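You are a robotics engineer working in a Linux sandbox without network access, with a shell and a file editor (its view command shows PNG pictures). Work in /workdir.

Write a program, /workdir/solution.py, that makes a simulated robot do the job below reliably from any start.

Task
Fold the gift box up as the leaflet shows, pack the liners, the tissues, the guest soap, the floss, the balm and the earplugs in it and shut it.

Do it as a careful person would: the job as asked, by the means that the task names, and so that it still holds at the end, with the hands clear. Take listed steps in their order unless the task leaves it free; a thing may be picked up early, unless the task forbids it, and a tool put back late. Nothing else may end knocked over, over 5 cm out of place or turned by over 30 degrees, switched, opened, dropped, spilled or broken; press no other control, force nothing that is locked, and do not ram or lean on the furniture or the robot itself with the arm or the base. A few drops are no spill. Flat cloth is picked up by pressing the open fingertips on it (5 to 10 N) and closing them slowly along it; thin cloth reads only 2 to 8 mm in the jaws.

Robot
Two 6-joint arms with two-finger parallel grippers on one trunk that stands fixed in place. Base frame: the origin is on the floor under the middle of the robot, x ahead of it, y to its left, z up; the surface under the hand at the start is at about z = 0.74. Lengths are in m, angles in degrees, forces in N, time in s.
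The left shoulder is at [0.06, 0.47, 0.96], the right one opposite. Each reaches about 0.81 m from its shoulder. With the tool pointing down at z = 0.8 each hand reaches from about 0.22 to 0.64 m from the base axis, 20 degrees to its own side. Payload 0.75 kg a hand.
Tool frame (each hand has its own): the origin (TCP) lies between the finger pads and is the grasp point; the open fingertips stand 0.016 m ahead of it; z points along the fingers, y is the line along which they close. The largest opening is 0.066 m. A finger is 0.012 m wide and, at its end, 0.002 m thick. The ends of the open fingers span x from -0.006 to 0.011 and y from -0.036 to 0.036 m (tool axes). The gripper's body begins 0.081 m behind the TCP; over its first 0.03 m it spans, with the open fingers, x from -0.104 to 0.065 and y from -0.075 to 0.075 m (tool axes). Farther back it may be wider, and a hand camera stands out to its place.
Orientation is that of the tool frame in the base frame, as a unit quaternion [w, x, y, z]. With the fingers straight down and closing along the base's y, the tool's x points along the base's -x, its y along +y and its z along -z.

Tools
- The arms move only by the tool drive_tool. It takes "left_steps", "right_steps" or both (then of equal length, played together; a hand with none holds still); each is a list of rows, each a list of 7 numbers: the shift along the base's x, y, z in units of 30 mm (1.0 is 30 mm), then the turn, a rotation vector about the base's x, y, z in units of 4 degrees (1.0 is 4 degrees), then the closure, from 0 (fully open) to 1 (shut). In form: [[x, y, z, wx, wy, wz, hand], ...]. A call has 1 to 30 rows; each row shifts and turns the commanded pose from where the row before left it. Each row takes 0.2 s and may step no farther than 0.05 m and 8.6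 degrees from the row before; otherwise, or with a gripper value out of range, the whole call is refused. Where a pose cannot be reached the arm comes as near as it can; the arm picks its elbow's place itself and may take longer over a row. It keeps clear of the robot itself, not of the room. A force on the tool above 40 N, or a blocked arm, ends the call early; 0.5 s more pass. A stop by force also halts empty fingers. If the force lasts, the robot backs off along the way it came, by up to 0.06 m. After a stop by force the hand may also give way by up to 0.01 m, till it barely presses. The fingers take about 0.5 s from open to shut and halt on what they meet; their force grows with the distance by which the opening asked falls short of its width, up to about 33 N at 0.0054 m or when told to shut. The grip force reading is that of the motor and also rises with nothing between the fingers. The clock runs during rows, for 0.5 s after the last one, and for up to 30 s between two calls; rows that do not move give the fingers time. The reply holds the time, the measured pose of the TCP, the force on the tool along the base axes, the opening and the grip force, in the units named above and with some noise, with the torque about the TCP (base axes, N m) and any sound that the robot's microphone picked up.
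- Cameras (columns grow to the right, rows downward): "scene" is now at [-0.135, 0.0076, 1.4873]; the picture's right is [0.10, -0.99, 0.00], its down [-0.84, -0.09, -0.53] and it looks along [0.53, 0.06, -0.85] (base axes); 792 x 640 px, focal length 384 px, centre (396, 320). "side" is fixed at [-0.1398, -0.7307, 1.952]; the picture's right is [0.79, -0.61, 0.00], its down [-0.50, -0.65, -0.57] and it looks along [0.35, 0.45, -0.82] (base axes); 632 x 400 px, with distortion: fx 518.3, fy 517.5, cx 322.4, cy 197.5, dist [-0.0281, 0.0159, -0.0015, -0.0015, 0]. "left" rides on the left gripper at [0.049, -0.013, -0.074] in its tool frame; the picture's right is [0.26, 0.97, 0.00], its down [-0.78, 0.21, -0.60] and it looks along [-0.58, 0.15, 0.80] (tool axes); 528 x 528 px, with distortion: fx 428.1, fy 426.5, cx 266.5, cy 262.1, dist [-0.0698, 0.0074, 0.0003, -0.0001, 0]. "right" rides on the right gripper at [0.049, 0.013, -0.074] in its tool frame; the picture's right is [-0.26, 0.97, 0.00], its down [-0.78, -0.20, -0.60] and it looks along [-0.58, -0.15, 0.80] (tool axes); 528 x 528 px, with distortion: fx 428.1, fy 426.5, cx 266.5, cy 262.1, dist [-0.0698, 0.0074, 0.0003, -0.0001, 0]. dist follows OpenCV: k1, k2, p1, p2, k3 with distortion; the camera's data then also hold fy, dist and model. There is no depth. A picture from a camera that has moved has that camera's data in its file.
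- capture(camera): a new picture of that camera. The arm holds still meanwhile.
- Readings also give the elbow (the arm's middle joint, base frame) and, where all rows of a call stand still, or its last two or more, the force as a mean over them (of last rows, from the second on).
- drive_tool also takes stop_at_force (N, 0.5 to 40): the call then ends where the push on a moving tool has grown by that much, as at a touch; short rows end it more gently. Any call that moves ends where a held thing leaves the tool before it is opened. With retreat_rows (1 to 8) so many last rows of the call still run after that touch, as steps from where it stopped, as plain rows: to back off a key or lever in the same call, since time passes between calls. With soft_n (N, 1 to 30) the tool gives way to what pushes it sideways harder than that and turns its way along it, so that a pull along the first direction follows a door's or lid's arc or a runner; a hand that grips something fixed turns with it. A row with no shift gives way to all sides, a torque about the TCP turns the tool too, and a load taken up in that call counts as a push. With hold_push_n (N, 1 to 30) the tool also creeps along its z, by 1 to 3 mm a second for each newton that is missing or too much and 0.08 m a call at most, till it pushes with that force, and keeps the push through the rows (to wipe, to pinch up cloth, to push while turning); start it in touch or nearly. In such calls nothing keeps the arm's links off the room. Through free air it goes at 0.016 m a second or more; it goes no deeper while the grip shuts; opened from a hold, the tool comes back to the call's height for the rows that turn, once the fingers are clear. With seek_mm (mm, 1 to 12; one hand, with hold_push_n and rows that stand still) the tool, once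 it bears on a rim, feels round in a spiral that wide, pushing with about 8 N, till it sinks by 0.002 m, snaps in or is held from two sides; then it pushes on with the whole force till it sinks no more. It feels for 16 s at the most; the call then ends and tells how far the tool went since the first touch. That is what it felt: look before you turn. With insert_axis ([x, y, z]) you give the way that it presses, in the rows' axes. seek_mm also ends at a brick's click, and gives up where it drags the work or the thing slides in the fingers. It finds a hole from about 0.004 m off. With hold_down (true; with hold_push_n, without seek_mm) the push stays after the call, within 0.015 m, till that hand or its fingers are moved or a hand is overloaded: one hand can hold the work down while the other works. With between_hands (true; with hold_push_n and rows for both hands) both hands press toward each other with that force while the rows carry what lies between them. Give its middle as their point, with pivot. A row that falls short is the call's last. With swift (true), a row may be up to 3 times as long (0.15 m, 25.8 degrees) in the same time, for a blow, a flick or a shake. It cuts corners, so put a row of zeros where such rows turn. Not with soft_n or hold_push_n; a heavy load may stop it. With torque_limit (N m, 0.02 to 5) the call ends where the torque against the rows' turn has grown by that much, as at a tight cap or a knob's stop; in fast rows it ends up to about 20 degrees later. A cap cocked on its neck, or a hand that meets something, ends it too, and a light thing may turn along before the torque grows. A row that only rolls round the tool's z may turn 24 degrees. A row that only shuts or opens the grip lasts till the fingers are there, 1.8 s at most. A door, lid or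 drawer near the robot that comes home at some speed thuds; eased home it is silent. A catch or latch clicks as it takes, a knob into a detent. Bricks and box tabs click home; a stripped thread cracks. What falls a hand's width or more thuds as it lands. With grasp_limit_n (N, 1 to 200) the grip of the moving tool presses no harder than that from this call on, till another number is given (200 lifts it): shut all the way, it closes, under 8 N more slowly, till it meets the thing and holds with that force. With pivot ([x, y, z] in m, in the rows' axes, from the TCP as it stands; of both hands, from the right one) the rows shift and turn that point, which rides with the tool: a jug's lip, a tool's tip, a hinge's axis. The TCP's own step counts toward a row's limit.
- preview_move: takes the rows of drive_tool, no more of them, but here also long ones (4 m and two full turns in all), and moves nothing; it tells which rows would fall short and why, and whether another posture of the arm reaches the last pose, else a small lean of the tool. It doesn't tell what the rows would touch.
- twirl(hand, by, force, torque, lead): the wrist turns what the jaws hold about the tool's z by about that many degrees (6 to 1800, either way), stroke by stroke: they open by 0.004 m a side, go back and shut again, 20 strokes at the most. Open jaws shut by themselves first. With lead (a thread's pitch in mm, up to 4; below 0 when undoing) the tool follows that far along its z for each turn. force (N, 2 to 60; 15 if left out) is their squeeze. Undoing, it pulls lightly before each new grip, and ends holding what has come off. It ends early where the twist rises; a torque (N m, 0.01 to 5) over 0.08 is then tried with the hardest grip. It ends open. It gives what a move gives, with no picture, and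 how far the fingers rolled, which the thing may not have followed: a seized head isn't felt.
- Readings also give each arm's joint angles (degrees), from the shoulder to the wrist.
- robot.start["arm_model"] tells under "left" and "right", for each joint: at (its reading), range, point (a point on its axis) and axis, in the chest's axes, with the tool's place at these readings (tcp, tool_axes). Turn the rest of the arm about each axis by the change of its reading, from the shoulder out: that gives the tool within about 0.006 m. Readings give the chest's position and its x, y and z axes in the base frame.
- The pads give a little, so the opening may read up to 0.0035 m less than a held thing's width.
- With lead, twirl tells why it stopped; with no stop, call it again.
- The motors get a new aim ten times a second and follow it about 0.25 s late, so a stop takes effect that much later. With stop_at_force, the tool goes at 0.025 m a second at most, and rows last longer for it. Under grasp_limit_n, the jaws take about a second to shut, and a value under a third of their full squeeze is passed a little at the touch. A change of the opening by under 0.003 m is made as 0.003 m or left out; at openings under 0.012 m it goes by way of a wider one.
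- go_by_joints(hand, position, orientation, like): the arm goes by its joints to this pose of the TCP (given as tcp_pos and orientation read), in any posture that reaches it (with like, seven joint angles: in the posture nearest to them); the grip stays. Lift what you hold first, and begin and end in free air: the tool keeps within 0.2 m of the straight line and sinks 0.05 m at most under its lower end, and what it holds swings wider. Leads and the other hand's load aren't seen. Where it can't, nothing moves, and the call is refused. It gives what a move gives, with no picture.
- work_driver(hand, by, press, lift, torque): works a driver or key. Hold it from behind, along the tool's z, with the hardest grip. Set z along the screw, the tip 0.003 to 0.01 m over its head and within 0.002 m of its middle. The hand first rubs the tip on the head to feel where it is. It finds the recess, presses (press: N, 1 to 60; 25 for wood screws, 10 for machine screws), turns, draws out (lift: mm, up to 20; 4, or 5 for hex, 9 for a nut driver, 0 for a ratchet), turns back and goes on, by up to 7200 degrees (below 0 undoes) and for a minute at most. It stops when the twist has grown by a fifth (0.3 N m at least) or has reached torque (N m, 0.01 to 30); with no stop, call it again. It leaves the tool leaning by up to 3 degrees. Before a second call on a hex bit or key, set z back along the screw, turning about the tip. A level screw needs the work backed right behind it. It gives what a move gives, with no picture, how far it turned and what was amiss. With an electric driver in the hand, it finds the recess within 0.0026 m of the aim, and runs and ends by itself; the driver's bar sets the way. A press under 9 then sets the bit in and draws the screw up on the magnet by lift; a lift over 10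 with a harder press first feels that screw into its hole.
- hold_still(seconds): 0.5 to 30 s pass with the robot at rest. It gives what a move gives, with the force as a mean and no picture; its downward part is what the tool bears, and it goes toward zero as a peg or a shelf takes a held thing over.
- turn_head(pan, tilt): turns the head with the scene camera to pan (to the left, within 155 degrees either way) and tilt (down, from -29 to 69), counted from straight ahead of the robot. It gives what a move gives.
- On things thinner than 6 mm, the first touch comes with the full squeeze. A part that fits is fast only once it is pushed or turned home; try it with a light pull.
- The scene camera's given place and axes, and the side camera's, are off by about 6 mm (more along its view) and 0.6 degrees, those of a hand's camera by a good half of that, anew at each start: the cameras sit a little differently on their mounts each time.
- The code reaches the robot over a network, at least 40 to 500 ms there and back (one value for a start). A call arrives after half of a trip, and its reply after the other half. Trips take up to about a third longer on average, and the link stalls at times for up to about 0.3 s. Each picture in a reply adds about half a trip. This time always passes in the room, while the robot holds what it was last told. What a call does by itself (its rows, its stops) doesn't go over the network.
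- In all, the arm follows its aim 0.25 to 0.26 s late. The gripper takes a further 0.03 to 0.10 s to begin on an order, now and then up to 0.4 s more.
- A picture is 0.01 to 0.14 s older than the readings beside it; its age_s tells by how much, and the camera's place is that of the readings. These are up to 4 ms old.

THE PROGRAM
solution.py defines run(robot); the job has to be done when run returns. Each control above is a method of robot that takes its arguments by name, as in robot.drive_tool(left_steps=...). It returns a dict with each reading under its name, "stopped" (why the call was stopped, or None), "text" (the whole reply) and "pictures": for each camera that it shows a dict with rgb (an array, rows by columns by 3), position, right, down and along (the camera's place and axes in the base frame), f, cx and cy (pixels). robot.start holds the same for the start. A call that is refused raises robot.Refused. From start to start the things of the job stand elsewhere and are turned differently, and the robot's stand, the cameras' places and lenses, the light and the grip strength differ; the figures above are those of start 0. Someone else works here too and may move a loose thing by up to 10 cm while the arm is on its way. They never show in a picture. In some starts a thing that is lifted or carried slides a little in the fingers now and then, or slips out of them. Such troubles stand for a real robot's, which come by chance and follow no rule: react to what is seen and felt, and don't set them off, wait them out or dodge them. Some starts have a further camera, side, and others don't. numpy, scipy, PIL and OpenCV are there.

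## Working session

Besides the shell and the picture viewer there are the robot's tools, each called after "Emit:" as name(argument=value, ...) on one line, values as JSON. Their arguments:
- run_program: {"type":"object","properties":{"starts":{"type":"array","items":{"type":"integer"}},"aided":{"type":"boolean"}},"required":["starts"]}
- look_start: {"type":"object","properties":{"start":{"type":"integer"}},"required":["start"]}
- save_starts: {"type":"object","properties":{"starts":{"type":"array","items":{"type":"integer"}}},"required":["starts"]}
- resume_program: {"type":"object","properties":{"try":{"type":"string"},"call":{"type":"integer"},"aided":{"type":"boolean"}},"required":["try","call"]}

Start 0 reads:
clock: 0.0
left_tcp_pos: [0.3621, 0.2101, 1.0135]
left_orientation: [-0.003, 0.001, 1.0, 0.004]
left_wrist_force: [-0.1, 0.2, -0.9]
left_moment: [0.05, 0.02, 0.04]
left_finger_gap: 0.066
left_grasp_force: 0.0
left_joint angles: [40.7, 8.4, 0.0, 88.3, 0.0, 84.0, 40.6]
left_elbow: [0.1381, 0.4029, 1.248]
right_tcp_pos: [0.3922, -0.1452, 0.9783]
right_orientation: [-0.003, 0.0, 1.0, -0.005]
right_wrist_force: [-0.3, 0.0, 0.2]
right_moment: [0.0, 0.01, -0.02]
right_finger_gap: 0.066
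right_grasp_force: 0.1
right_joint angles: [44.4, 22.5, 0.0, 74.5, -0.1, 83.8, 44.3]
right_elbow: [0.181, -0.3511, 1.2142]
chest position: [0.0, 0.0001, 0.96]
chest axes: [[1.0, 0.0, 0.0], [0.0, 1.0, 0.0], [0.0, 0.0, 1.0]]
head pan, tilt: [6.0, 57.7]
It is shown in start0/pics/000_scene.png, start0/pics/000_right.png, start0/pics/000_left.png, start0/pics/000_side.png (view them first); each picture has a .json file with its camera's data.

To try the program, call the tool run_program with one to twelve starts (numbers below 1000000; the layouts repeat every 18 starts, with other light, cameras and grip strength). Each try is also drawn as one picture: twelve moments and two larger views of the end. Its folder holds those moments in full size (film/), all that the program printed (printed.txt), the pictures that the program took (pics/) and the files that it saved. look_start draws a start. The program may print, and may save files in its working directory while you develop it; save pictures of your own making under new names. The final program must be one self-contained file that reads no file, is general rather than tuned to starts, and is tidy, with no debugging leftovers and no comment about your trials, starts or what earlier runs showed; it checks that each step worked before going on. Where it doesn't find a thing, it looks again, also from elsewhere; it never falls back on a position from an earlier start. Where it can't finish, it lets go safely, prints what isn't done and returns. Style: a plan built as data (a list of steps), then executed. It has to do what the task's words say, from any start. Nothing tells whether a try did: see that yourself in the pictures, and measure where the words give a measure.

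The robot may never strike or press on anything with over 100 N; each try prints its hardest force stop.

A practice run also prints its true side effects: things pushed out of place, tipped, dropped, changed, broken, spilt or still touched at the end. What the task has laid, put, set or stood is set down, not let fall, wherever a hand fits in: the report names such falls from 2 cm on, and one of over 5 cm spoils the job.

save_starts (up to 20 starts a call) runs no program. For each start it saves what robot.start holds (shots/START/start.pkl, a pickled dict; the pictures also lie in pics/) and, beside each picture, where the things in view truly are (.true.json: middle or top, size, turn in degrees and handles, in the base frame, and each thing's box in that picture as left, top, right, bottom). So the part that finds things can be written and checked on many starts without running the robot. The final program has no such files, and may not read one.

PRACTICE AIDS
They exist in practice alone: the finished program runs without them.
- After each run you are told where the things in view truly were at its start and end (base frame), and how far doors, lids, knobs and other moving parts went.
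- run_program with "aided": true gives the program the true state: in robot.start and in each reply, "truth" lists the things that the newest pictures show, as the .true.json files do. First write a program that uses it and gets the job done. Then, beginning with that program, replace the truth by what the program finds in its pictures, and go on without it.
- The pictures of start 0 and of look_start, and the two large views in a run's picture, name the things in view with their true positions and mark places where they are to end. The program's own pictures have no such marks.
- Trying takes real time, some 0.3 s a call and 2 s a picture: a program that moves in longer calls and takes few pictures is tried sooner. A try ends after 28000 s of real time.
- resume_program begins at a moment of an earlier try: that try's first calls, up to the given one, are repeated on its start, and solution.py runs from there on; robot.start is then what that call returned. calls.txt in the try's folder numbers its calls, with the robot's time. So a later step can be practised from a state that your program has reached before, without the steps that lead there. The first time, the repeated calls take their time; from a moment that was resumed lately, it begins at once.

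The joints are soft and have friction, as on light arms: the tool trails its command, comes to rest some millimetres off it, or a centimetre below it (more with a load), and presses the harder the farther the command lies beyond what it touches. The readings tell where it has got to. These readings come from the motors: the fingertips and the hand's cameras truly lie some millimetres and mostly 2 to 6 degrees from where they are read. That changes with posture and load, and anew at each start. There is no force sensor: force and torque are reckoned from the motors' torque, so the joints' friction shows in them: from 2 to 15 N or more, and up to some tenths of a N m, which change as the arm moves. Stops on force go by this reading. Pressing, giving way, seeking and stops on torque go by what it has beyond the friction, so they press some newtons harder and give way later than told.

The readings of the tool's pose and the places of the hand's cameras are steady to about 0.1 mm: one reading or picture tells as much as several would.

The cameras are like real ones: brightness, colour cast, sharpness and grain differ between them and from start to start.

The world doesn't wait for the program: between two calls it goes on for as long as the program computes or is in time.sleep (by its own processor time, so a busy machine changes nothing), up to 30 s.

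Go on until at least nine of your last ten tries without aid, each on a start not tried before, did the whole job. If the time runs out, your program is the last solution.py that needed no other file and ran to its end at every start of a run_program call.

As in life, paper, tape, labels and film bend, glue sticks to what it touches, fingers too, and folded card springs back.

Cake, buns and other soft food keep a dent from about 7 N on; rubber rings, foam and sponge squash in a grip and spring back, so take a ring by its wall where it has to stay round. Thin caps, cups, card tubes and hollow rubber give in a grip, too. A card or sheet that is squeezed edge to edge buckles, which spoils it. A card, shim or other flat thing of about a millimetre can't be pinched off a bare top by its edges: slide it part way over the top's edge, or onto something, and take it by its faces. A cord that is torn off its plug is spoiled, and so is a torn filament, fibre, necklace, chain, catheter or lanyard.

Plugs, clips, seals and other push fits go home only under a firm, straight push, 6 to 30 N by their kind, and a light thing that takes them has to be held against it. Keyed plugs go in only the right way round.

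```bash
cd /workdir; ls -laR . | head -100; nproc; free -g; python3 -V; python3 -c "import cv2, scipy, numpy; print(cv2.__version__, scipy.__version__, numpy.__version__)"
```

```text
.:
total 16
drwxr-xr-x  4 agent agent 4096 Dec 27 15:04 .
drwxr-xr-x 22 root  root  4096 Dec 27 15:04 ..
drwxr-xr-x  2 agent agent 4096 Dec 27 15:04 pics
drwxr-xr-x  3 agent agent 4096 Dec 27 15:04 start0

./pics:
total 8
drwxr-xr-x 2 agent agent 4096 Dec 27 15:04 .
drwxr-xr-x 4 agent agent 4096 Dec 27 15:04 ..

./start0:
total 12
drwxr-xr-x 3 agent agent 4096 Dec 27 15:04 .
drwxr-xr-x 4 agent agent 4096 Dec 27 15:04 ..
drwxr-xr-x 2 agent agent 4096 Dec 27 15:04 pics

./start0/pics:
total 1688
drwxr-xr-x 2 agent agent   4096 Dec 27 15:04 .
drwxr-xr-x 3 agent agent   4096 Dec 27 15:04 ..
-rw-r--r-- 1 agent agent    273 Jan  1  1970 000_left.json
-rw-r--r-- 1 agent agent 439743 Jan  1  1970 000_left.png
-rw-r--r-- 1 agent agent    277 Jan  1  1970 000_right.json
-rw-r--r-- 1 agent agent 298479 Jan  1  1970 000_right.png
-rw-r--r-- 1 agent agent    197 Jan  1  1970 000_scene.json
-rw-r--r-- 1 agent agent 613041 Jan  1  1970 000_scene.png
-rw-r--r-- 1 agent agent    278 Jan  1  1970 000_side.json
-rw-r--r-- 1 agent agent 346525 Jan  1  1970 000_side.png
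2
               total        used        free      shared  buff/cache   available
Mem:               3           0           3           0           0           3
Swap:              0           0           0
Python 3.13.15
4.12.0 1.16.1 2.3.5
```

View /workdir/start0/pics/000_scene.png

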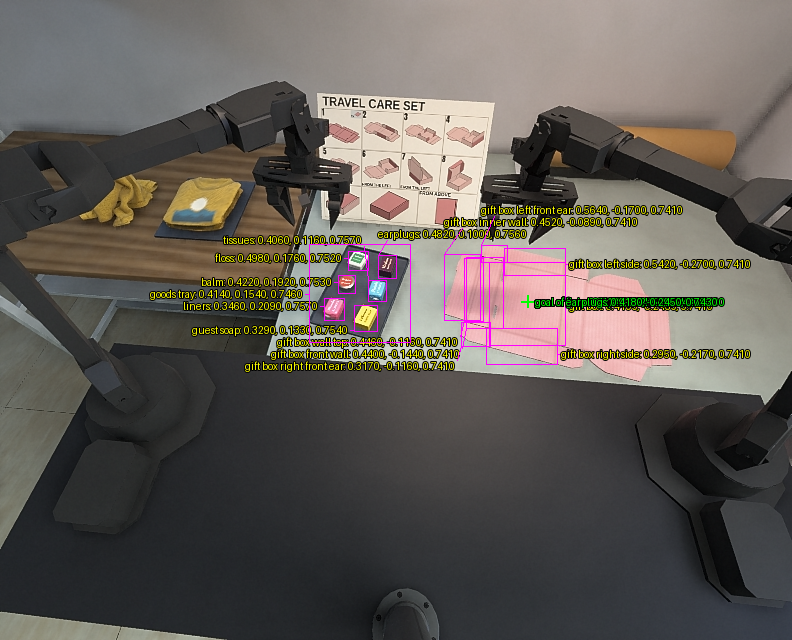

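View /workdir/start0/pics/000_right.png

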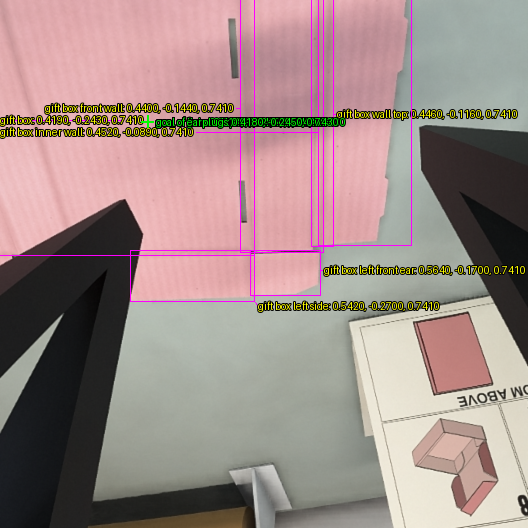

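View /workdir/start0/pics/000_left.png

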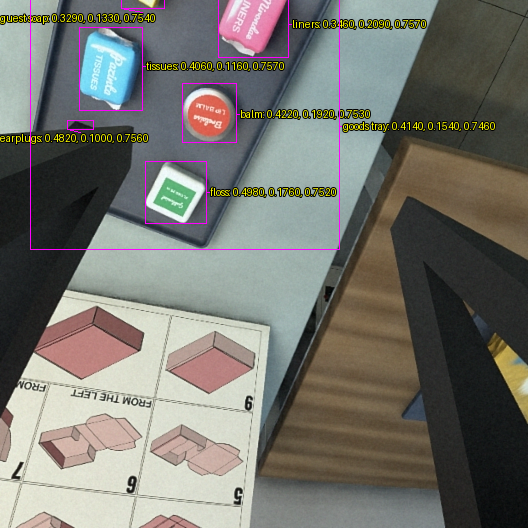

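View /workdir/start0/pics/000_side.png

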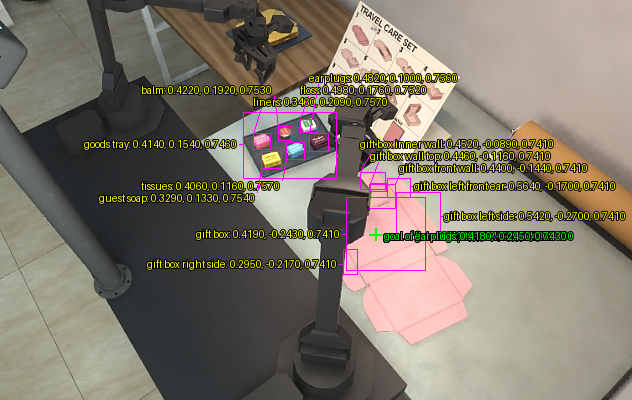

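Emit:
save_starts(starts=[0,1,2,3,4,5,6,7,8,9,10,11,12,13,14,15,16,17])

```text
shots/0: start.pkl, pics/000_scene.true.json, pics/000_right.true.json, pics/000_left.true.json, pics/000_side.true.json
shots/1: start.pkl, pics/000_scene.true.json, pics/000_right.true.json, pics/000_left.true.json, pics/000_side.true.json
shots/2: start.pkl, pics/000_scene.true.json, pics/000_right.true.json, pics/000_left.true.json, pics/000_side.true.json
shots/3: start.pkl, pics/000_scene.true.json, pics/000_right.true.json, pics/000_left.true.json, pics/000_side.true.json
shots/4: start.pkl, pics/000_scene.true.json, pics/000_right.true.json, pics/000_left.true.json, pics/000_side.true.json
shots/5: start.pkl, pics/000_scene.true.json, pics/000_right.true.json, pics/000_left.true.json, pics/000_side.true.json
shots/6: start.pkl, pics/000_scene.true.json, pics/000_right.true.json, pics/000_left.true.json, pics/000_side.true.json
shots/7: start.pkl, pics/000_scene.true.json, pics/000_right.true.json, pics/000_left.true.json, pics/000_side.true.json
shots/8: start.pkl, pics/000_scene.true.json, pics/000_right.true.json, pics/000_left.true.json, pics/000_side.true.json
shots/9: start.pkl, pics/000_scene.true.json, pics/000_right.true.json, pics/000_left.true.json, pics/000_side.true.json
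shots/10: start.pkl, pics/000_scene.true.json, pics/000_right.true.json, pics/000_left.true.json, pics/000_side.true.json
shots/11: start.pkl, pics/000_scene.true.json, pics/000_right.true.json, pics/000_left.true.json, pics/000_side.true.json
shots/12: start.pkl, pics/000_scene.true.json, pics/000_right.true.json, pics/000_left.true.json, pics/000_side.true.json
shots/13: start.pkl, pics/000_scene.true.json, pics/000_right.true.json, pics/000_left.true.json, pics/000_side.true.json
shots/14: start.pkl, pics/000_scene.true.json, pics/000_right.true.json, pics/000_left.true.json, pics/000_side.true.json
shots/15: start.pkl, pics/000_scene.true.json, pics/000_right.true.json, pics/000_left.true.json, pics/000_side.true.json
shots/16: start.pkl, pics/000_scene.true.json, pics/000_right.true.json, pics/000_left.true.json, pics/000_side.true.json
shots/17: start.pkl, pics/000_scene.true.json, pics/000_right.true.json, pics/000_left.true.json, pics/000_side.true.json
```

```bash
cd /workdir; cat start0/pics/*.json; pip list 2>/dev/null
```

```text
{"position": [0.3139, 0.1972, 1.088], "right": [-0.2547, 0.967, 0.0076], "down": [0.78, 0.2008, 0.5927], "along": [0.5716, 0.1569, -0.8054], "f": 428.1, "cx": 266.5, "cy": 262.1, "fy": 426.5, "dist": [-0.0698, 0.0074, 0.0003, -0.0001, 0], "model": "radial", "age_s": 0.118}{"position": [0.3433, -0.1314, 1.0521], "right": [0.2548, 0.9669, -0.0134], "down": [0.7805, -0.1975, 0.5933], "along": [0.571, -0.1617, -0.8049], "f": 428.1, "cx": 266.5, "cy": 262.1, "fy": 426.5, "dist": [-0.0698, 0.0074, 0.0003, -0.0001, 0], "model": "radial", "age_s": 0.1}{"position": [-0.135, 0.0076, 1.4873], "right": [0.104, -0.9946, 0.0], "down": [-0.8406, -0.0879, -0.5344], "along": [0.5315, 0.0556, -0.8452], "f": 384.5, "cx": 396.0, "cy": 320.0, "age_s":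 0.096}{"position": [-0.1398, -0.7307, 1.952], "right": [0.7908, -0.6121, 0.0], "down": [-0.5013, -0.6476, -0.5738], "along": [0.3512, 0.4538, -0.819], "f": 518.3, "cx": 322.4, "cy": 197.5, "fy": 517.5, "dist": [-0.0281, 0.0159, -0.0015, -0.0015, 0], "model": "radial", "age_s": 0.106}
```

```bash
cd /workdir; cat shots/0/pics/000_scene.true.json; echo; python3 -c "
import pickle
d=pickle.load(open('shots/0/start.pkl','rb'))
for k,v in d.items():
    if k=='pictures':
        for c,p in v.items(): print(c,{a:(b if a!='rgb' else b.shape) for a,b in p.items()})
    else: print(k,':',v)
"; ls shots/0/pics
```

```text
{"time_s": 0.0, "things": [{"name": "gift box", "centre": [0.419, -0.243, 0.741], "size": [0.203, 0.153, 0.003], "yaw": 168.0, "tilt": 0, "foot_top_z": [0.74, 0.743], "box": [489, 262, 565, 345]}, {"name": "liners", "centre": [0.346, 0.209, 0.757], "size": [0.046, 0.035, 0.025], "yaw": -12.0, "tilt": 0, "foot_top_z": [0.744, 0.769], "box": [324, 298, 344, 320]}, {"name": "gift box inside", "top": [0.418, -0.245, 0.743], "size": [0.176, 0.116], "yaw": 168.0}, {"name": "tissues", "centre": [0.406, 0.116, 0.757], "size": [0.046, 0.035, 0.025], "yaw": -8.0, "tilt": 0, "foot_top_z": [0.744, 0.769], "box": [368, 280, 386, 301]}, {"name": "guest soap", "centre": [0.329, 0.133, 0.754], "size": [0.05, 0.036, 0.02], "yaw": -16.0, "tilt": 0, "foot_top_z": [0.744, 0.764], "box": [354, 305, 377, 331]}, {"name": "floss", "centre": [0.498, 0.176, 0.752], "size": [0.04, 0.044, 0.017], "yaw": -107.0, "tilt": 0, "foot_top_z": [0.744, 0.761], "box": [348, 251, 368, 270]}, {"name": "balm", "centre": [0.422, 0.192, 0.753], "size": [0.041, 0.041, 0.019], "yaw": -92.0, "tilt": 0, "foot_top_z": [0.744, 0.763], "box": [338, 275, 355, 293]}, {"name": "earplugs", "centre": [0.482, 0.1,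 0.756], "size": [0.048, 0.034, 0.024], "yaw": -10.0, "tilt": 0, "foot_top_z": [0.744, 0.768], "box": [378, 255, 396, 278]}, {"name": "gift box front wall", "centre": [0.44, -0.144, 0.741], "moves": "turns", "axis": [0.98, -0.21, 0.0], "pivot": [0.435, -0.169, 0.741], "now": -0.0, "shut_open": [90.0, 0.0], "box": [466, 257, 503, 328]}, {"name": "gift box wall top", "centre": [0.446, -0.116, 0.741], "moves": "turns", "axis": [0.98, -0.21, 0.0], "pivot": [0.446, -0.12, 0.741], "now": -0.0, "shut_open": [90.0, 0.0], "box": [464, 258, 483, 321]}, {"name": "gift box right front ear", "centre": [0.317, -0.116, 0.741], "handles": [[0.326, -0.095, 0.741]], "moves": "turns", "axis": [0.98, -0.21, 0.0], "pivot": [0.31, -0.145, 0.741], "now": -0.0, "shut_open": [90.0, 0.0], "box": [461, 322, 490, 346]}, {"name": "gift box inner wall", "centre": [0.452, -0.089, 0.741], "handles": [[0.456, -0.073, 0.741]], "moves": "turns", "axis": [0.98, -0.21, 0.0], "pivot": [0.447, -0.113, 0.741], "now": -0.0, "shut_open": [90.0, 0.0], "box": [444, 254, 480, 320]}, {"name": "gift box right side", "centre": [0.295, -0.217, 0.741], "moves": "turns", "axis": [0.21, 0.98, 0.0], "pivot": [0.319, -0.222, 0.741], "now": 0.0, "shut_open": [90.0, 0.0], "box": [486, 328, 557, 364]}, {"name": "goods tray", "centre": [0.414, 0.154, 0.746], "size": [0.17, 0.25, 0.012], "yaw": -102.0, "tilt": 0, "foot_top_z": [0.74, 0.752], "box": [309, 244, 410, 342]}, {"name": "gift box left front ear", "centre": [0.564, -0.17, 0.741], "handles": [[0.559, -0.146, 0.741]], "moves": "turns", "axis": [0.98, -0.21, 0.0], "pivot": [0.558, -0.199, 0.741], "now": -0.0, "shut_open": [90.0, 0.0], "box": [481, 245, 507, 262]}, {"name": "gift box left side", "centre": [0.542, -0.27, 0.741], "moves": "turns", "axis": [-0.21, -0.98, 0.0],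 "pivot": [0.518, -0.265, 0.741], "now": 0.0, "shut_open": [90.0, 0.0], "box": [504, 248, 565, 275]}]}
stopped : None
text : clock: 0.0
left_tcp_pos: [0.3621, 0.2101, 1.0135]
left_orientation: [-0.003, 0.001, 1.0, 0.004]
left_wrist_force: [-0.1, 0.2, -0.9]
left_moment: [0.05, 0.02, 0.04]
left_finger_gap: 0.066
left_grasp_force: 0.0
left_joint angles: [40.7, 8.4, 0.0, 88.3, 0.0, 84.0, 40.6]
left_elbow: [0.1381, 0.4029, 1.248]
right_tcp_pos: [0.3922, -0.1452, 0.9783]
right_orientation: [-0.003, 0.0, 1.0, -0.005]
right_wrist_force: [-0.3, 0.0, 0.2]
right_moment: [0.0, 0.01, -0.02]
right_finger_gap: 0.066
right_grasp_force: 0.1
right_joint angles: [44.4, 22.5, 0.0, 74.5, -0.1, 83.8, 44.3]
right_elbow: [0.181, -0.3511, 1.2142]
chest position: [0.0, 0.0001, 0.96]
chest axes: [[1.0, 0.0, 0.0], [0.0, 1.0, 0.0], [0.0, 0.0, 1.0]]
head pan, tilt: [6.0, 57.7]
clock : 0.0
left_tcp_pos : [0.3621, 0.2101, 1.0135]
left_orientation : [-0.003, 0.001, 1.0, 0.004]
left_wrist_force : [-0.1, 0.2, -0.9]
left_moment : [0.05, 0.02, 0.04]
left_finger_gap : 0.066
left_grasp_force : 0.0
left_joint angles : [40.7, 8.4, 0.0, 88.3, 0.0, 84.0, 40.6]
left_elbow : [0.1381, 0.4029, 1.248]
right_tcp_pos : [0.3922, -0.1452, 0.9783]
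right_orientation : [-0.003, 0.0, 1.0, -0.005]
right_wrist_force : [-0.3, 0.0, 0.2]
right_moment : [0.0, 0.01, -0.02]
right_finger_gap : 0.066
right_grasp_force : 0.1
right_joint angles : [44.4, 22.5, 0.0, 74.5, -0.1, 83.8, 44.3]
right_elbow : [0.181, -0.3511, 1.2142]
chest position : [0.0, 0.0001, 0.96]
chest axes : [[1.0, 0.0, 0.0], [0.0, 1.0, 0.0], [0.0, 0.0, 1.0]]
head pan, tilt : [6.0, 57.7]
scene {'position': array([-0.135 ,  0.0076,  1.4873]), 'right': array([ 0.104 , -0.9946,  0.    ]), 'down': array([-0.8406, -0.0879, -0.5344]), 'along': array([ 0.5315,  0.0556, -0.8452]), 'f': 384.5, 'cx': 396.0, 'cy': 320.0, 'age_s': 0.096, 'rgb': (640, 792, 3)}
right {'position': array([ 0.3433, -0.1314,  1.0521]), 'right': array([ 0.2548,  0.9669, -0.0134]), 'down': array([ 0.7805, -0.1975,  0.5933]), 'along': array([ 0.571 , -0.1617, -0.8049]), 'f': 428.1, 'cx': 266.5, 'cy': 262.1, 'fy': 426.5, 'dist': array([-0.0698,  0.0074,  0.0003, -0.0001,  0.    ]), 'model': 'radial', 'age_s': 0.1, 'rgb': (528, 528, 3)}
left {'position': array([0.3139, 0.1972, 1.088 ]), 'right': array([-0.2547,  0.967 ,  0.0076]), 'down': array([0.78  , 0.2008, 0.5927]), 'along': array([ 0.5716,  0.1569, -0.8054]), 'f': 428.1, 'cx': 266.5, 'cy': 262.1, 'fy': 426.5, 'dist': array([-0.0698,  0.0074,  0.0003, -0.0001,  0.    ]), 'model': 'radial', 'age_s': 0.118, 'rgb': (528, 528, 3)}
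side {'position': array([-0.1398, -0.7307,  1.952 ]), 'right': array([ 0.7908, -0.6121,  0.    ]), 'down': array([-0.5013, -0.6476, -0.5738]), 'along': array([ 0.3512,  0.4538, -0.819 ]), 'f': 518.3, 'cx': 322.4, 'cy': 197.5, 'fy': 517.5, 'dist': array([-0.0281,  0.0159, -0.0015, -0.0015,  0.    ]), 'model': 'radial', 'age_s': 0.106, 'rgb': (400, 632, 3)}
arm_model : {'left': {'at': [40.75, 8.4, 0.0, 88.27, -0.02, 83.95, 40.6], 'range': [[-175.0, 175.0], [-104.0, 70.0], [0.0, 0.0], [2.0, 178.0], [-175.0, 175.0], [-105.0, 126.0], [-175.0, 175.0]], 'point': [[0.06, 0.47, -0.048], [0.06, 0.47, 0.0], [0.06, 0.47, 0.0], [0.1378, 0.4029, 0.2881], [0.2883, 0.2733, 0.2649], [0.3636, 0.2085, 0.2533], [0.3627, 0.2092, 0.1485]], 'axis': [[0.0, 0.0, -1.0], [0.6527, 0.7576, 0.0], [0.0, 0.0, 0.0], [0.6527, 0.7576, 0.0], [-0.7525, 0.6483, 0.1161], [0.6527, 0.7576, 0.0003], [0.008, -0.0072, 0.9999]], 'slides': [False, False, False, False, False, False, False], 'tcp': [0.3621, 0.2099, 0.0535], 'tool_axes': [[-1.0, 0.0017, 0.0072], [0.0018, 1.0, 0.0072], [-0.0072, 0.0072, -0.9999]]}, 'right': {'at': [44.4, 22.49, 0.0, 74.48, -0.1, 83.82, 44.34], 'range': [[-175.0, 175.0], [-104.0, 70.0], [0.0, 0.0], [2.0, 178.0], [-175.0, 175.0], [-105.0, 126.0], [-175.0, 175.0]], 'point': [[0.06, -0.47, -0.0481], [0.06, -0.47, 0.0], [0.06, -0.47, 0.0], [0.1813, -0.3512, 0.2544], [0.3231, -0.2123, 0.2301], [0.394, -0.1428, 0.218], [0.3931, -0.144, 0.1133]], 'axis': [[0.0, 0.0, 1.0], [-0.6997, 0.7144, 0.0], [0.0, 0.0, 0.0], [-0.6997, 0.7144, 0.0], [0.7092, 0.6945, -0.1213], [-0.6999, 0.7143, -0.0018], [-0.0086, -0.0109, -0.9999]], 'slides': [False, False, False, False, False, False, False], 'tcp': [0.3924, -0.145, 0.0183], 'tool_axes': [[-1.0, -0.0005, 0.0078], [-0.0006, 0.9999, -0.0109], [-0.0078, -0.0109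, -0.9999]]}}
000_left.json
000_left.png
000_left.true.json
000_right.json
000_right.png
000_right.true.json
000_scene.json
000_scene.png
000_scene.true.json
000_side.json
000_side.png
000_side.true.json
```

```bash
cd /workdir; mkdir -p v; cat > sheet.py <<'E'
import sys, cv2, numpy as np
def sheet(files, out, cols, crop=None, scale=1.0):
    ims=[]
    for f in files:
        im=cv2.imread(f)
        if crop: im=im[crop[1]:crop[3],crop[0]:crop[2]]
        im=cv2.resize(im,None,fx=scale,fy=scale,interpolation=cv2.INTER_AREA if scale<1 else cv2.INTER_CUBIC)
        cv2.putText(im,f.replace('shots/','').replace('/pics/','/')[-26:],(3,14),0,0.45,(0,255,255),1)
        ims.append(im)
    h=max(i.shape[0] for i in ims); w=max(i.shape[1] for i in ims)
    rows=(len(ims)+cols-1)//cols
    S=np.zeros((rows*h,cols*w,3),np.uint8)
    for k,i in enumerate(ims):
        S[(k//cols)*h:(k//cols)*h+i.shape[0],(k%cols)*w:(k%cols)*w+i.shape[1]]=i
    cv2.imwrite(out,S)
E
python3 -c "
from sheet import *
sheet([f'shots/{i}/pics/000_scene.png' for i in range(9)],'v/a.png',3,(60,40,760,440),0.9)
sheet([f'shots/{i}/pics/000_scene.png' for i in range(9,18)],'v/b.png',3,(60,40,760,440),0.9)
"
python3 - <<'E'
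import json,glob,pickle
for i in range(18):
    T={}
    for f in glob.glob(f'/workdir/shots/{i}/pics/*.true.json'):
        for t in json.load(open(f))['things']: T[t['name']]=t
    d=pickle.load(open(f'/workdir/shots/{i}/start.pkl','rb'))
    b=T['gift box']; tr=T['goods tray']
    print(i,b['centre'],b['size'],b['yaw'],T['gift box front wall']['centre'],T['gift box inside']['size'],'tray',tr['centre'],tr['yaw'],tr['size'],d['head pan, tilt'],d['chest position'],[k for k in T if k not in ('gift box','goods tray','liners','tissues','guest soap','floss','balm','earplugs') and not any(s in k for s in('front','wall','side'))])
E
```

```text
0 [0.419, -0.243, 0.741] [0.203, 0.153, 0.003] 168.0 [0.44, -0.144, 0.741] [0.176, 0.116] tray [0.414, 0.154, 0.746] -102.0 [0.17, 0.25, 0.012] [6.0, 57.7] [0.0, 0.0001, 0.96] []
1 [0.377, -0.15, 0.741] [0.203, 0.153, 0.003] -161.0 [0.343, -0.054, 0.741] [0.176, 0.116] tray [0.379, 0.2, 0.746] -45.0 [0.17, 0.25, 0.012] [3.5, 66.6] [-0.0001, 0.0001, 0.9601] ['gift box right back ear']
2 [0.41, -0.216, 0.741] [0.203, 0.153, 0.003] 147.0 [0.465, -0.131, 0.741] [0.176, 0.116] tray [0.419, 0.124, 0.746] -173.0 [0.17, 0.25, 0.012] [5.6, 55.9] [-0.0002, -0.0002, 0.9599] ['gift box right back ear']
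3 [0.428, -0.247, 0.741] [0.203, 0.153, 0.003] -175.0 [0.42, -0.145, 0.741] [0.176, 0.116] tray [0.419, 0.103, 0.746] -103.0 [0.17, 0.25, 0.012] [-24.0, 55.9] [-0.0001, -0.0, 0.9601] ['gift box right back ear']
4 [0.311, -0.092, 0.741] [0.203, 0.153, 0.003] -163.0 [0.282, 0.005, 0.741] [0.176, 0.116] tray [0.363, 0.234, 0.746] 170.0 [0.17, 0.25, 0.012] [22.7, 68.0] [0.0, 0.0, 0.9599] ['gift box left back ear']
5 [0.36, -0.082, 0.741] [0.203, 0.153, 0.003] -143.0 [0.299, 0.0, 0.741] [0.176, 0.116] tray [0.396, 0.287, 0.746] 77.0 [0.17, 0.25, 0.012] [20.3, 60.8] [-0.0001, -0.0002, 0.9601] []
6 [0.397, -0.096, 0.741] [0.203, 0.153, 0.003] -159.0 [0.361, 0.0, 0.741] [0.176, 0.116] tray [0.468, 0.228, 0.746] 169.0 [0.17, 0.25, 0.012] [16.9, 55.8] [-0.0001, 0.0003, 0.9603] []
7 [0.329, -0.205, 0.741] [0.203, 0.153, 0.003] -180.0 [0.329, -0.103, 0.741] [0.176, 0.116] tray [0.43, 0.102, 0.746] -96.0 [0.17, 0.25, 0.012] [-4.6, 61.2] [0.0, 0.0, 0.9602] ['gift box left back ear', 'gift box left lid wing', 'gift box lid']
8 [0.451, -0.179, 0.741] [0.203, 0.153, 0.003] 150.0 [0.502, -0.091, 0.741] [0.176, 0.116] tray [0.45, 0.21, 0.746] -87.0 [0.17, 0.25, 0.012] [-9.6, 50.7] [0.0, 0.0001, 0.96] ['gift box right back ear']
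9 [0.34, -0.287, 0.741] [0.203, 0.153, 0.003] -166.0 [0.315, -0.188, 0.741] [0.176, 0.116] tray [0.371, 0.108, 0.746] 165.0 [0.17, 0.25, 0.012] [-5.9, 51.1] [0.0001, -0.0, 0.96] []
10 [0.386, -0.197, 0.741] [0.203, 0.153, 0.003] -165.0 [0.361, -0.099, 0.741] [0.176, 0.116] tray [0.386, 0.093, 0.746] -88.0 [0.17, 0.25, 0.012] [-11.4, 48.1] [0.0, 0.0001, 0.9599] []
11 [0.344, -0.209, 0.741] [0.203, 0.153, 0.003] -152.0 [0.296, -0.119, 0.741] [0.176, 0.116] tray [0.427, 0.167, 0.746] 5.0 [0.17, 0.25, 0.012] [-12.7, 48.6] [0.0001, 0.0001, 0.96] []Traceback (most recent call last):
  File "<stdin>", line 7, in <module>
KeyError: 'goods tray'
```

View /workdir/v/a.png

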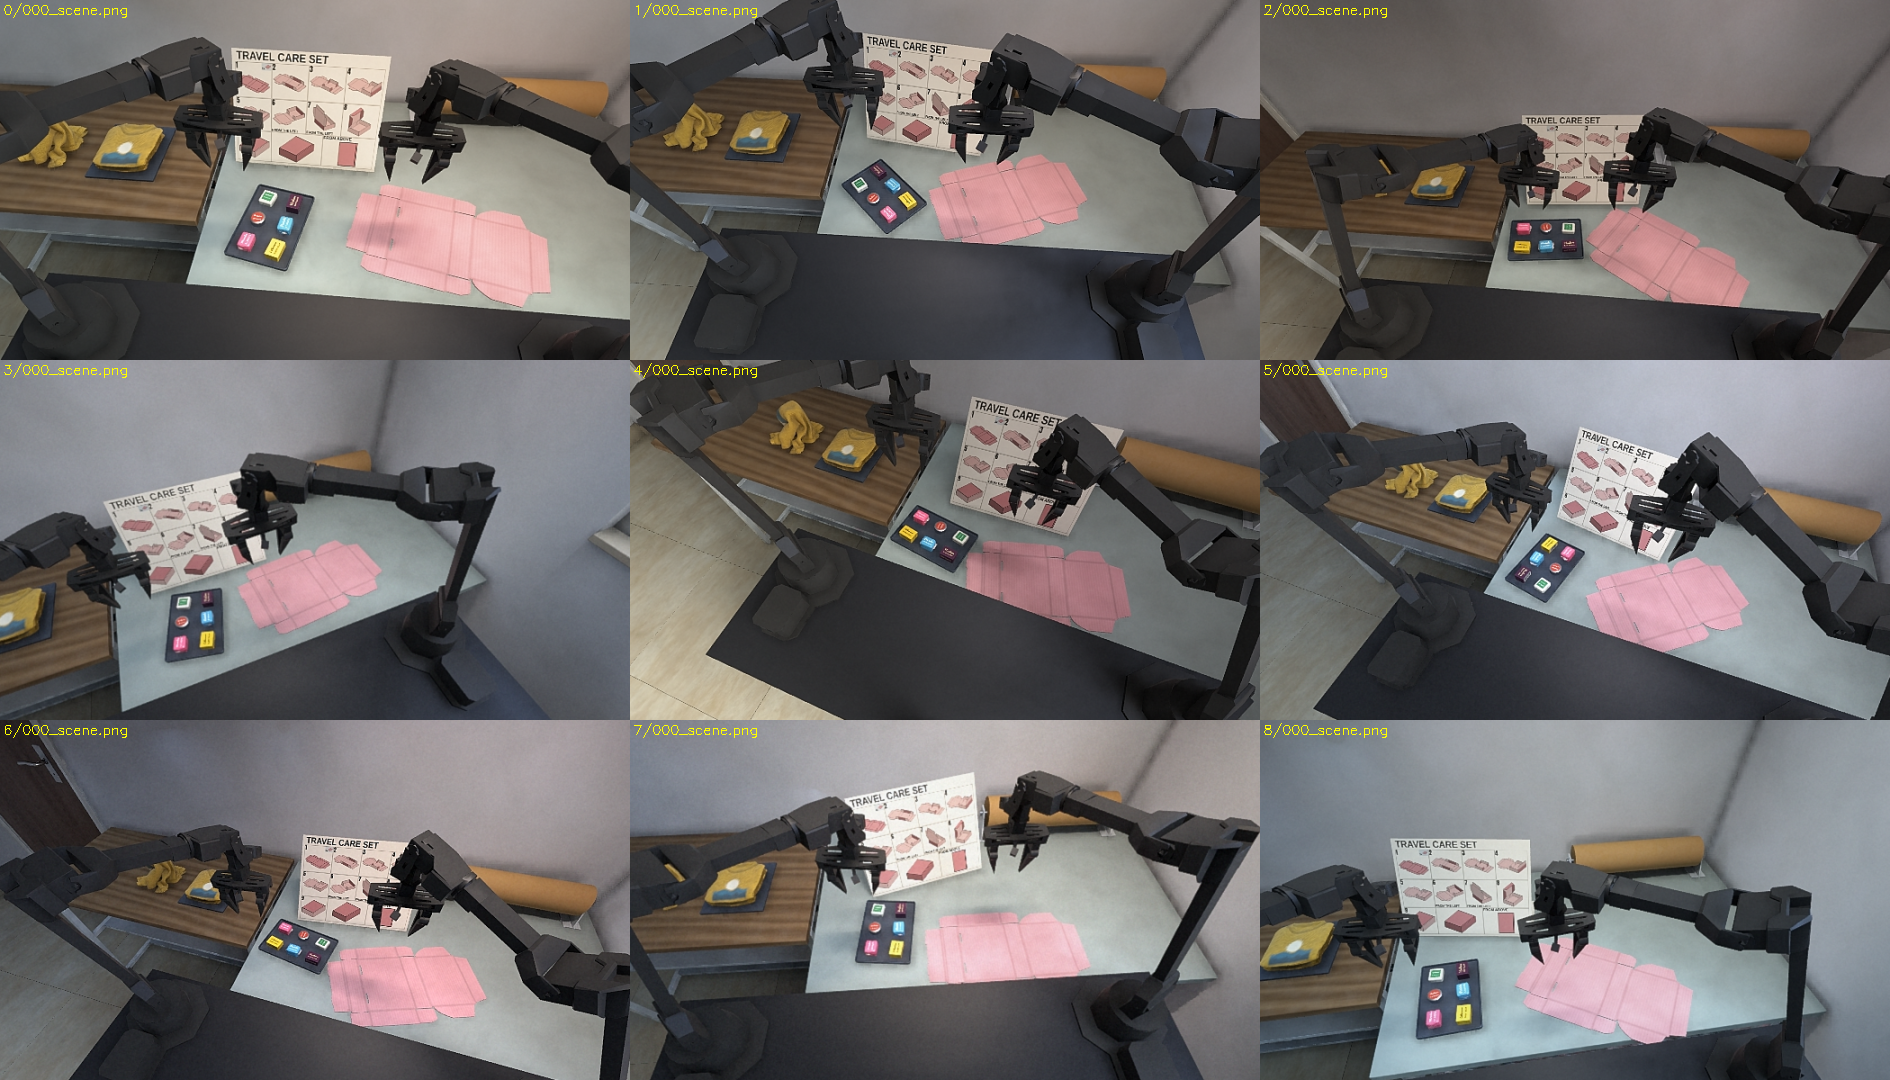

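View /workdir/v/b.png

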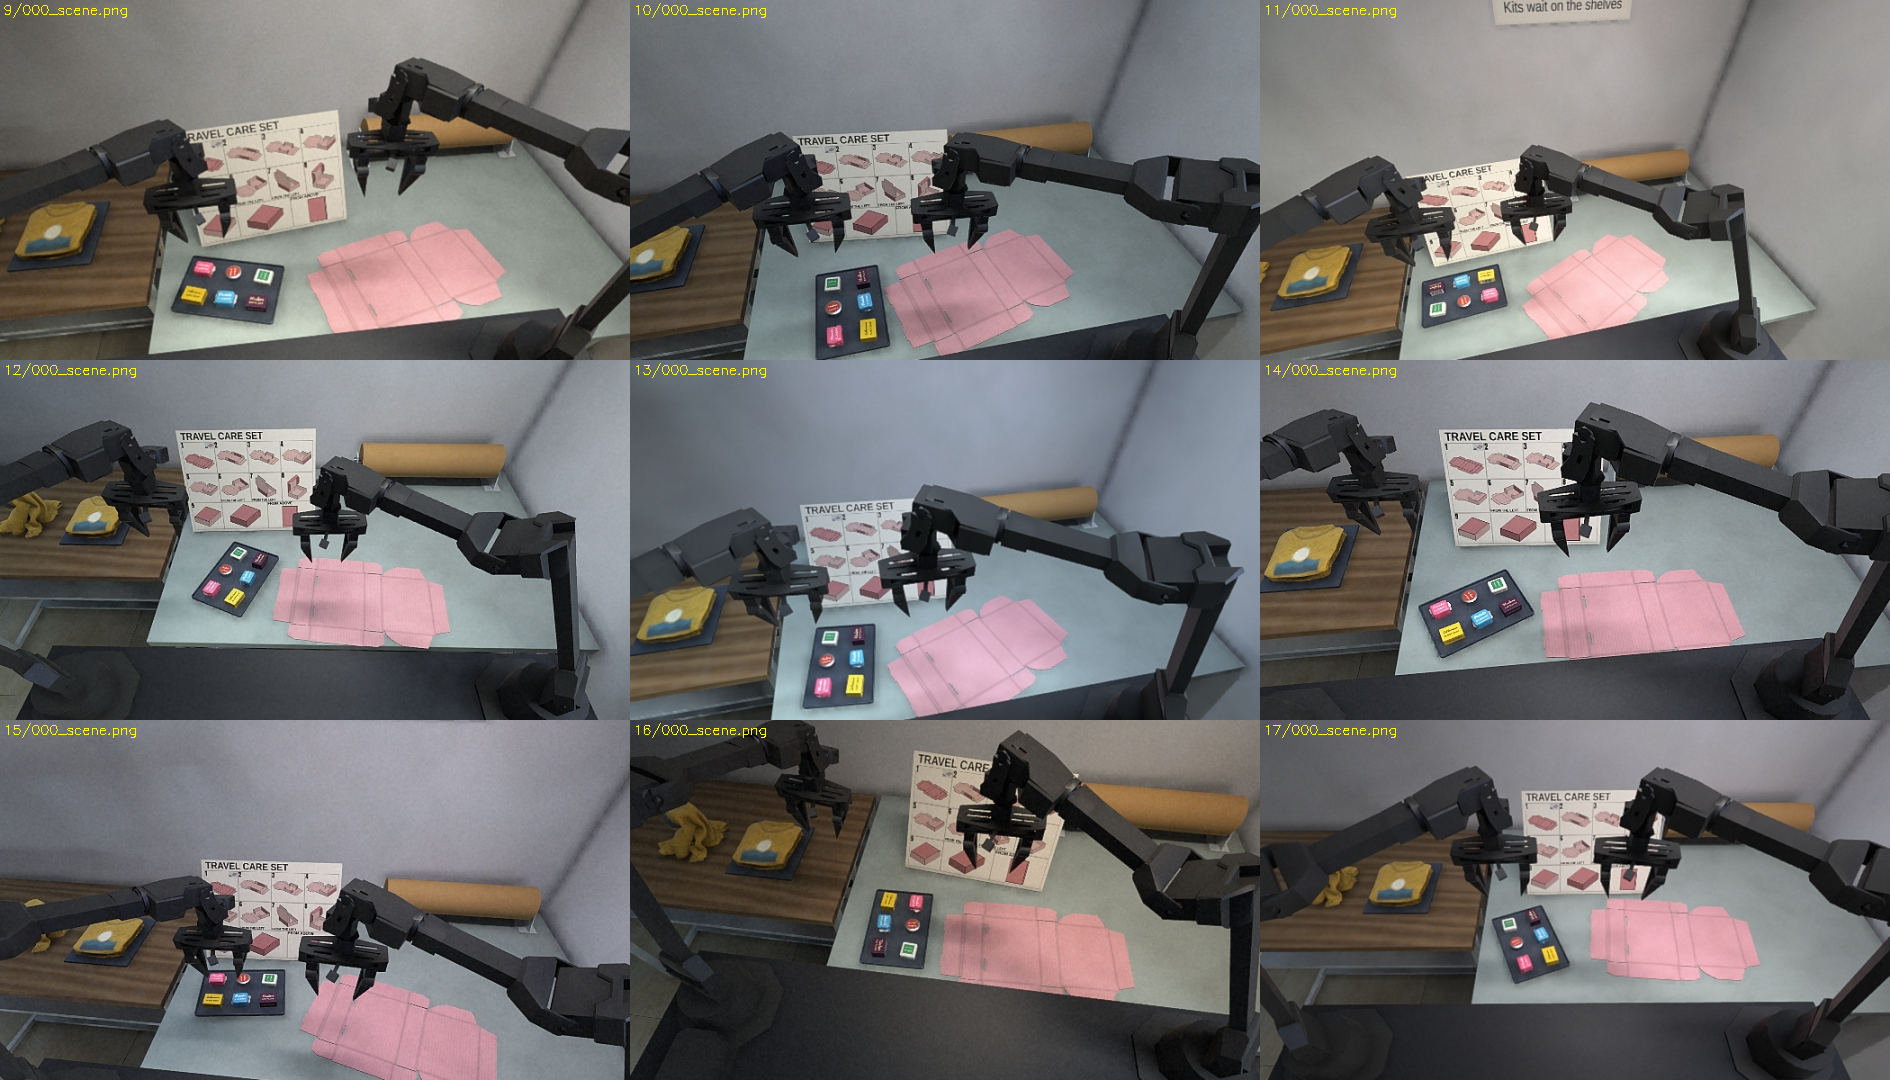

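```bash
cd /workdir; python3 - <<'E'
import json,glob,pickle,numpy as np
parts={}
for i in range(18):
    T={}
    for f in glob.glob(f'/workdir/shots/{i}/pics/*.true.json'):
        for t in json.load(open(f))['things']: T[t['name']]=t
    d=pickle.load(open(f'/workdir/shots/{i}/start.pkl','rb'))
    b=T['gift box']; tr=T.get('goods tray',{})
    c=np.array(b['centre']); 
    fw=np.array(T['gift box front wall']['centre'])-c
    yaw=np.radians(b['yaw']-180); R=np.array([[np.cos(yaw),-np.sin(yaw),0],[np.sin(yaw),np.cos(yaw),0],[0,0,1]])
    print(i,b['centre'],round((b['yaw']-180+180)%360-180),'tray',tr.get('centre'),tr.get('yaw'),d['scene'] if 'scene' in d else '', d['pictures']['scene']['position'],d['pictures']['scene']['f'],d['pictures']['scene']['rgb'].shape,d['pictures']['left']['f'],d['pictures']['left']['rgb'].shape,list(d['pictures']))
    for n,t in T.items():
        if 'pivot' in t:
            parts.setdefault(n,[]).append(np.r_[R.T@(np.array(t['centre'])-c),R.T@(np.array(t['pivot'])-c),R.T@np.array(t['axis']),R.T@(np.array(t['handles'][0])-c) if 'handles' in t else [0,0,0],t['shut_open']])
np.set_printoptions(precision=4,suppress=True,linewidth=200)
for n,v in parts.items(): print(n,len(v),np.mean(v,0))
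E
```

```text
0 [0.419, -0.243, 0.741] -12 tray [0.414, 0.154, 0.746] -102.0  [-0.135   0.0076  1.4873] 384.5 (640, 792, 3) 428.1 (528, 528, 3) ['scene', 'right', 'left', 'side']
1 [0.377, -0.15, 0.741] 19 tray [0.379, 0.2, 0.746] -45.0  [-0.1461  0.0038  1.4769] 297.0 (640, 792, 3) 428.1 (528, 528, 3) ['scene', 'right', 'left', 'side']
2 [0.41, -0.216, 0.741] -33 tray [0.419, 0.124, 0.746] -173.0  [-0.1329  0.0074  1.4897] 300.6 (640, 792, 3) 428.1 (528, 528, 3) ['scene', 'right', 'left', 'side']
3 [0.428, -0.247, 0.741] 5 tray [0.419, 0.103, 0.746] -103.0  [-0.139  -0.0303  1.4896] 302.7 (640, 792, 3) 428.1 (528, 528, 3) ['scene', 'right', 'left', 'side']
4 [0.311, -0.092, 0.741] 17 tray [0.363, 0.234, 0.746] 170.0  [-0.1524  0.0229  1.4756] 295.1 (640, 792, 3) 428.1 (528, 528, 3) ['scene', 'right', 'left', 'side']
5 [0.36, -0.082, 0.741] 37 tray [0.396, 0.287, 0.746] 77.0  [-0.1426  0.0238  1.4836] 301.5 (640, 792, 3) 428.1 (528, 528, 3) ['scene', 'right', 'left', 'side']
6 [0.397, -0.096, 0.741] 21 tray [0.468, 0.228, 0.746] 169.0  [-0.1357  0.0217  1.4897] 295.1 (640, 792, 3) 428.1 (528, 528, 3) ['scene', 'right', 'left', 'side']
7 [0.329, -0.205, 0.741] 0 tray [0.43, 0.102, 0.746] -96.0  [-0.1391 -0.0054  1.4831] 316.2 (640, 792, 3) 428.1 (528, 528, 3) ['scene', 'right', 'left', 'side']
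8 [0.451, -0.179, 0.741] -30 tray [0.45, 0.21, 0.746] -87.0  [-0.1281 -0.0134  1.4966] 358.5 (640, 792, 3) 428.1 (528, 528, 3) ['scene', 'right', 'left', 'side']
9 [0.34, -0.287, 0.741] 14 tray [0.371, 0.108, 0.746] 165.0  [-0.1277 -0.0083  1.496 ] 393.6 (640, 792, 3) 428.1 (528, 528, 3) ['scene', 'right', 'left', 'side']
10 [0.386, -0.197, 0.741] 15 tray [0.386, 0.093, 0.746] -88.0  [-0.126  -0.0164  1.5004] 386.0 (640, 792, 3) 428.1 (528, 528, 3) ['scene', 'right', 'left', 'side']
11 [0.344, -0.209, 0.741] 28 tray [0.427, 0.167, 0.746] 5.0  [-0.1269 -0.018   1.4995] 319.9 (640, 792, 3) 428.1 (528, 528, 3) ['scene', 'right', 'left', 'side']
12 [0.392, -0.092, 0.741] -5 tray None None  [-0.1338  0.0019  1.4882] 343.2 (640, 792, 3) 428.1 (528, 528, 3) ['scene', 'right', 'left', 'side']
13 [0.351, -0.198, 0.741] 20 tray [0.407, 0.119, 0.746] -96.0  [-0.1254 -0.0156  1.501 ] 374.3 (640, 792, 3) 428.1 (528, 528, 3) ['scene', 'right', 'left', 'side']
14 [0.327, -0.191, 0.741] 0 tray [0.38, 0.158, 0.746] -155.0  [-0.1332 -0.0074  1.4893] 384.6 (640, 792, 3) 428.1 (528, 528, 3) ['scene', 'right', 'left', 'side']
15 [0.412, -0.143, 0.741] -16 tray [0.479, 0.239, 0.746] -173.0  [-0.1237  0.0081  1.5019] 370.1 (640, 792, 3) 428.1 (528, 528, 3) ['scene', 'right', 'left', 'side']
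16 [0.339, -0.138, 0.741] 2 tray [0.367, 0.173, 0.746] 92.0  [-0.1406  0.009   1.4821] 358.3 (640, 792, 3) 428.1 (528, 528, 3) ['scene', 'right', 'left', 'side']
17 [0.446, -0.28, 0.741] -5 tray [0.425, 0.092, 0.746] -69.0  [-1.3560e-01 -3.0000e-04  1.4864e+00] 338.2 (640, 792, 3) 428.1 (528, 528, 3) ['scene', 'right', 'left', 'side']
gift box front wall 18 [ 0.0002  0.1019  0.      0.0002  0.0766  0.      1.0008 -0.0007  0.      0.      0.      0.     90.      0.    ]
gift box wall top 17 [ 0.0003  0.1302  0.      0.0004  0.1266  0.      1.0009 -0.0014  0.      0.      0.      0.     90.      0.    ]
gift box right front ear 15 [-0.1262  0.1029  0.     -0.127   0.0736  0.      1.0007 -0.0019  0.     -0.1218  0.1254  0.     90.      0.    ]
gift box inner wall 17 [ 0.0004  0.158   0.      0.0003  0.1334  0.      1.0009 -0.0014  0.      0.0004  0.1746  0.     90.      0.    ]
gift box right side 16 [-0.1266  0.0004  0.     -0.1015  0.0003  0.      0.0012  1.0007  0.      0.      0.      0.     90.      0.    ]
gift box left front ear 14 [ 0.1267  0.1025  0.      0.1273  0.0728  0.      1.0011 -0.0006  0.      0.1167  0.1249  0.     90.      0.    ]
gift box left side 10 [ 0.1268 -0.      0.      0.1016 -0.0002  0.      0.0002 -1.0012  0.      0.      0.      0.     90.      0.    ]
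gift box right back ear 7 [-0.1267 -0.1011  0.     -0.1272 -0.0728  0.     -1.0003 -0.0002  0.     -0.1223 -0.1227  0.     90.      0.    ]
gift box back wall 9 [ 0.0001 -0.1018  0.      0.     -0.0767  0.     -1.001   0.0011  0.      0.      0.      0.     90.      0.    ]
gift box left back ear 2 [ 0.1274 -0.1008  0.      0.1276 -0.0727  0.     -1.0014 -0.0033  0.      0.117  -0.1227  0.     90.      0.    ]
gift box left lid wing 1 [ 0.118 -0.2    0.     0.099 -0.197  0.     0.01  -1.     0.     0.133 -0.212  0.    90.     0.   ]
gift box lid 1 [ 0.002 -0.198  0.     0.001 -0.126  0.    -1.    -0.01   0.     0.     0.     0.    90.     0.   ]
```

```bash
cd /workdir; cat > solution.py <<'E'
import numpy as np, pickle, inspect
from scipy.spatial.transform import Rotation as Rot
def Rq(q): return Rot.from_quat([q[1],q[2],q[3],q[0]]).as_matrix()
DOWN=np.diag([-1.,1,-1])
def Rz(a): return Rot.from_euler('z',a,degrees=True).as_matrix()
def Ry(a): return Rot.from_euler('y',a,degrees=True).as_matrix()
def run(robot):
    print([m for m in dir(robot) if not m.startswith('__')])
    S={'r':robot.start}
    print(robot.start.keys())
    cmd={h:(np.array(robot.start[h+'_tcp_pos']),Rq(robot.start[h+'_orientation'])) for h in('left','right')}
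    def go(h,p,R,g=0):
        p0,R0=cmd[h]; d=np.array(p)-p0; w=Rot.from_matrix(R@R0.T).as_rotvec(degrees=True)
        n=int(max(1,np.ceil(np.linalg.norm(d)/0.03),np.ceil(np.linalg.norm(w)/6)))
        r=robot.drive_tool(**{h+'_steps':[[*map(float,d/n/0.03),*map(float,w/n/4),g]]*n})
        cmd[h]=(np.array(p),R)
        print(h,p,'->',r[h+'_tcp_pos'],np.round(Rot.from_matrix(Rq(r[h+'_orientation'])@R.T).as_rotvec(degrees=True),2),r['stopped'],list(r['pictures']),r['clock'])
        return r
    r=go('left',[0.40,0.17,0.95],Ry(-25)@DOWN); print(r['text']); print(r.keys())
    r=robot.capture(camera='left'); print(r['text']); print(r.keys())
    for y in (0.25,0.15,0.05):
      for z in (0.96,0.88):
        go('left',[0.53,y,z],Ry(-30)@DOWN); robot.capture(camera='left')
    go('left',[0.40,0.2,1.0],DOWN)
    for p in ([0.33,-0.15,0.92],[0.33,-0.3,0.92],[0.30,-0.45,0.92]):
        go('right',p,Ry(30)@DOWN); robot.capture(camera='right')
    for p in ([0.42,-0.15,0.85],[0.42,-0.15,0.85],[0.42,-0.15,0.85]):
        go('right',p,Ry(30)@DOWN)
    robot.capture(camera='right')
    r=go('right',[0.42,-0.15,0.9],DOWN,1); robot.capture(camera='right')
    print(robot.preview_move(right_steps=[[10,0,0,0,0,0,0]])['text'])
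    robot.capture(camera='scene')
E
```

```text
(no output)
```

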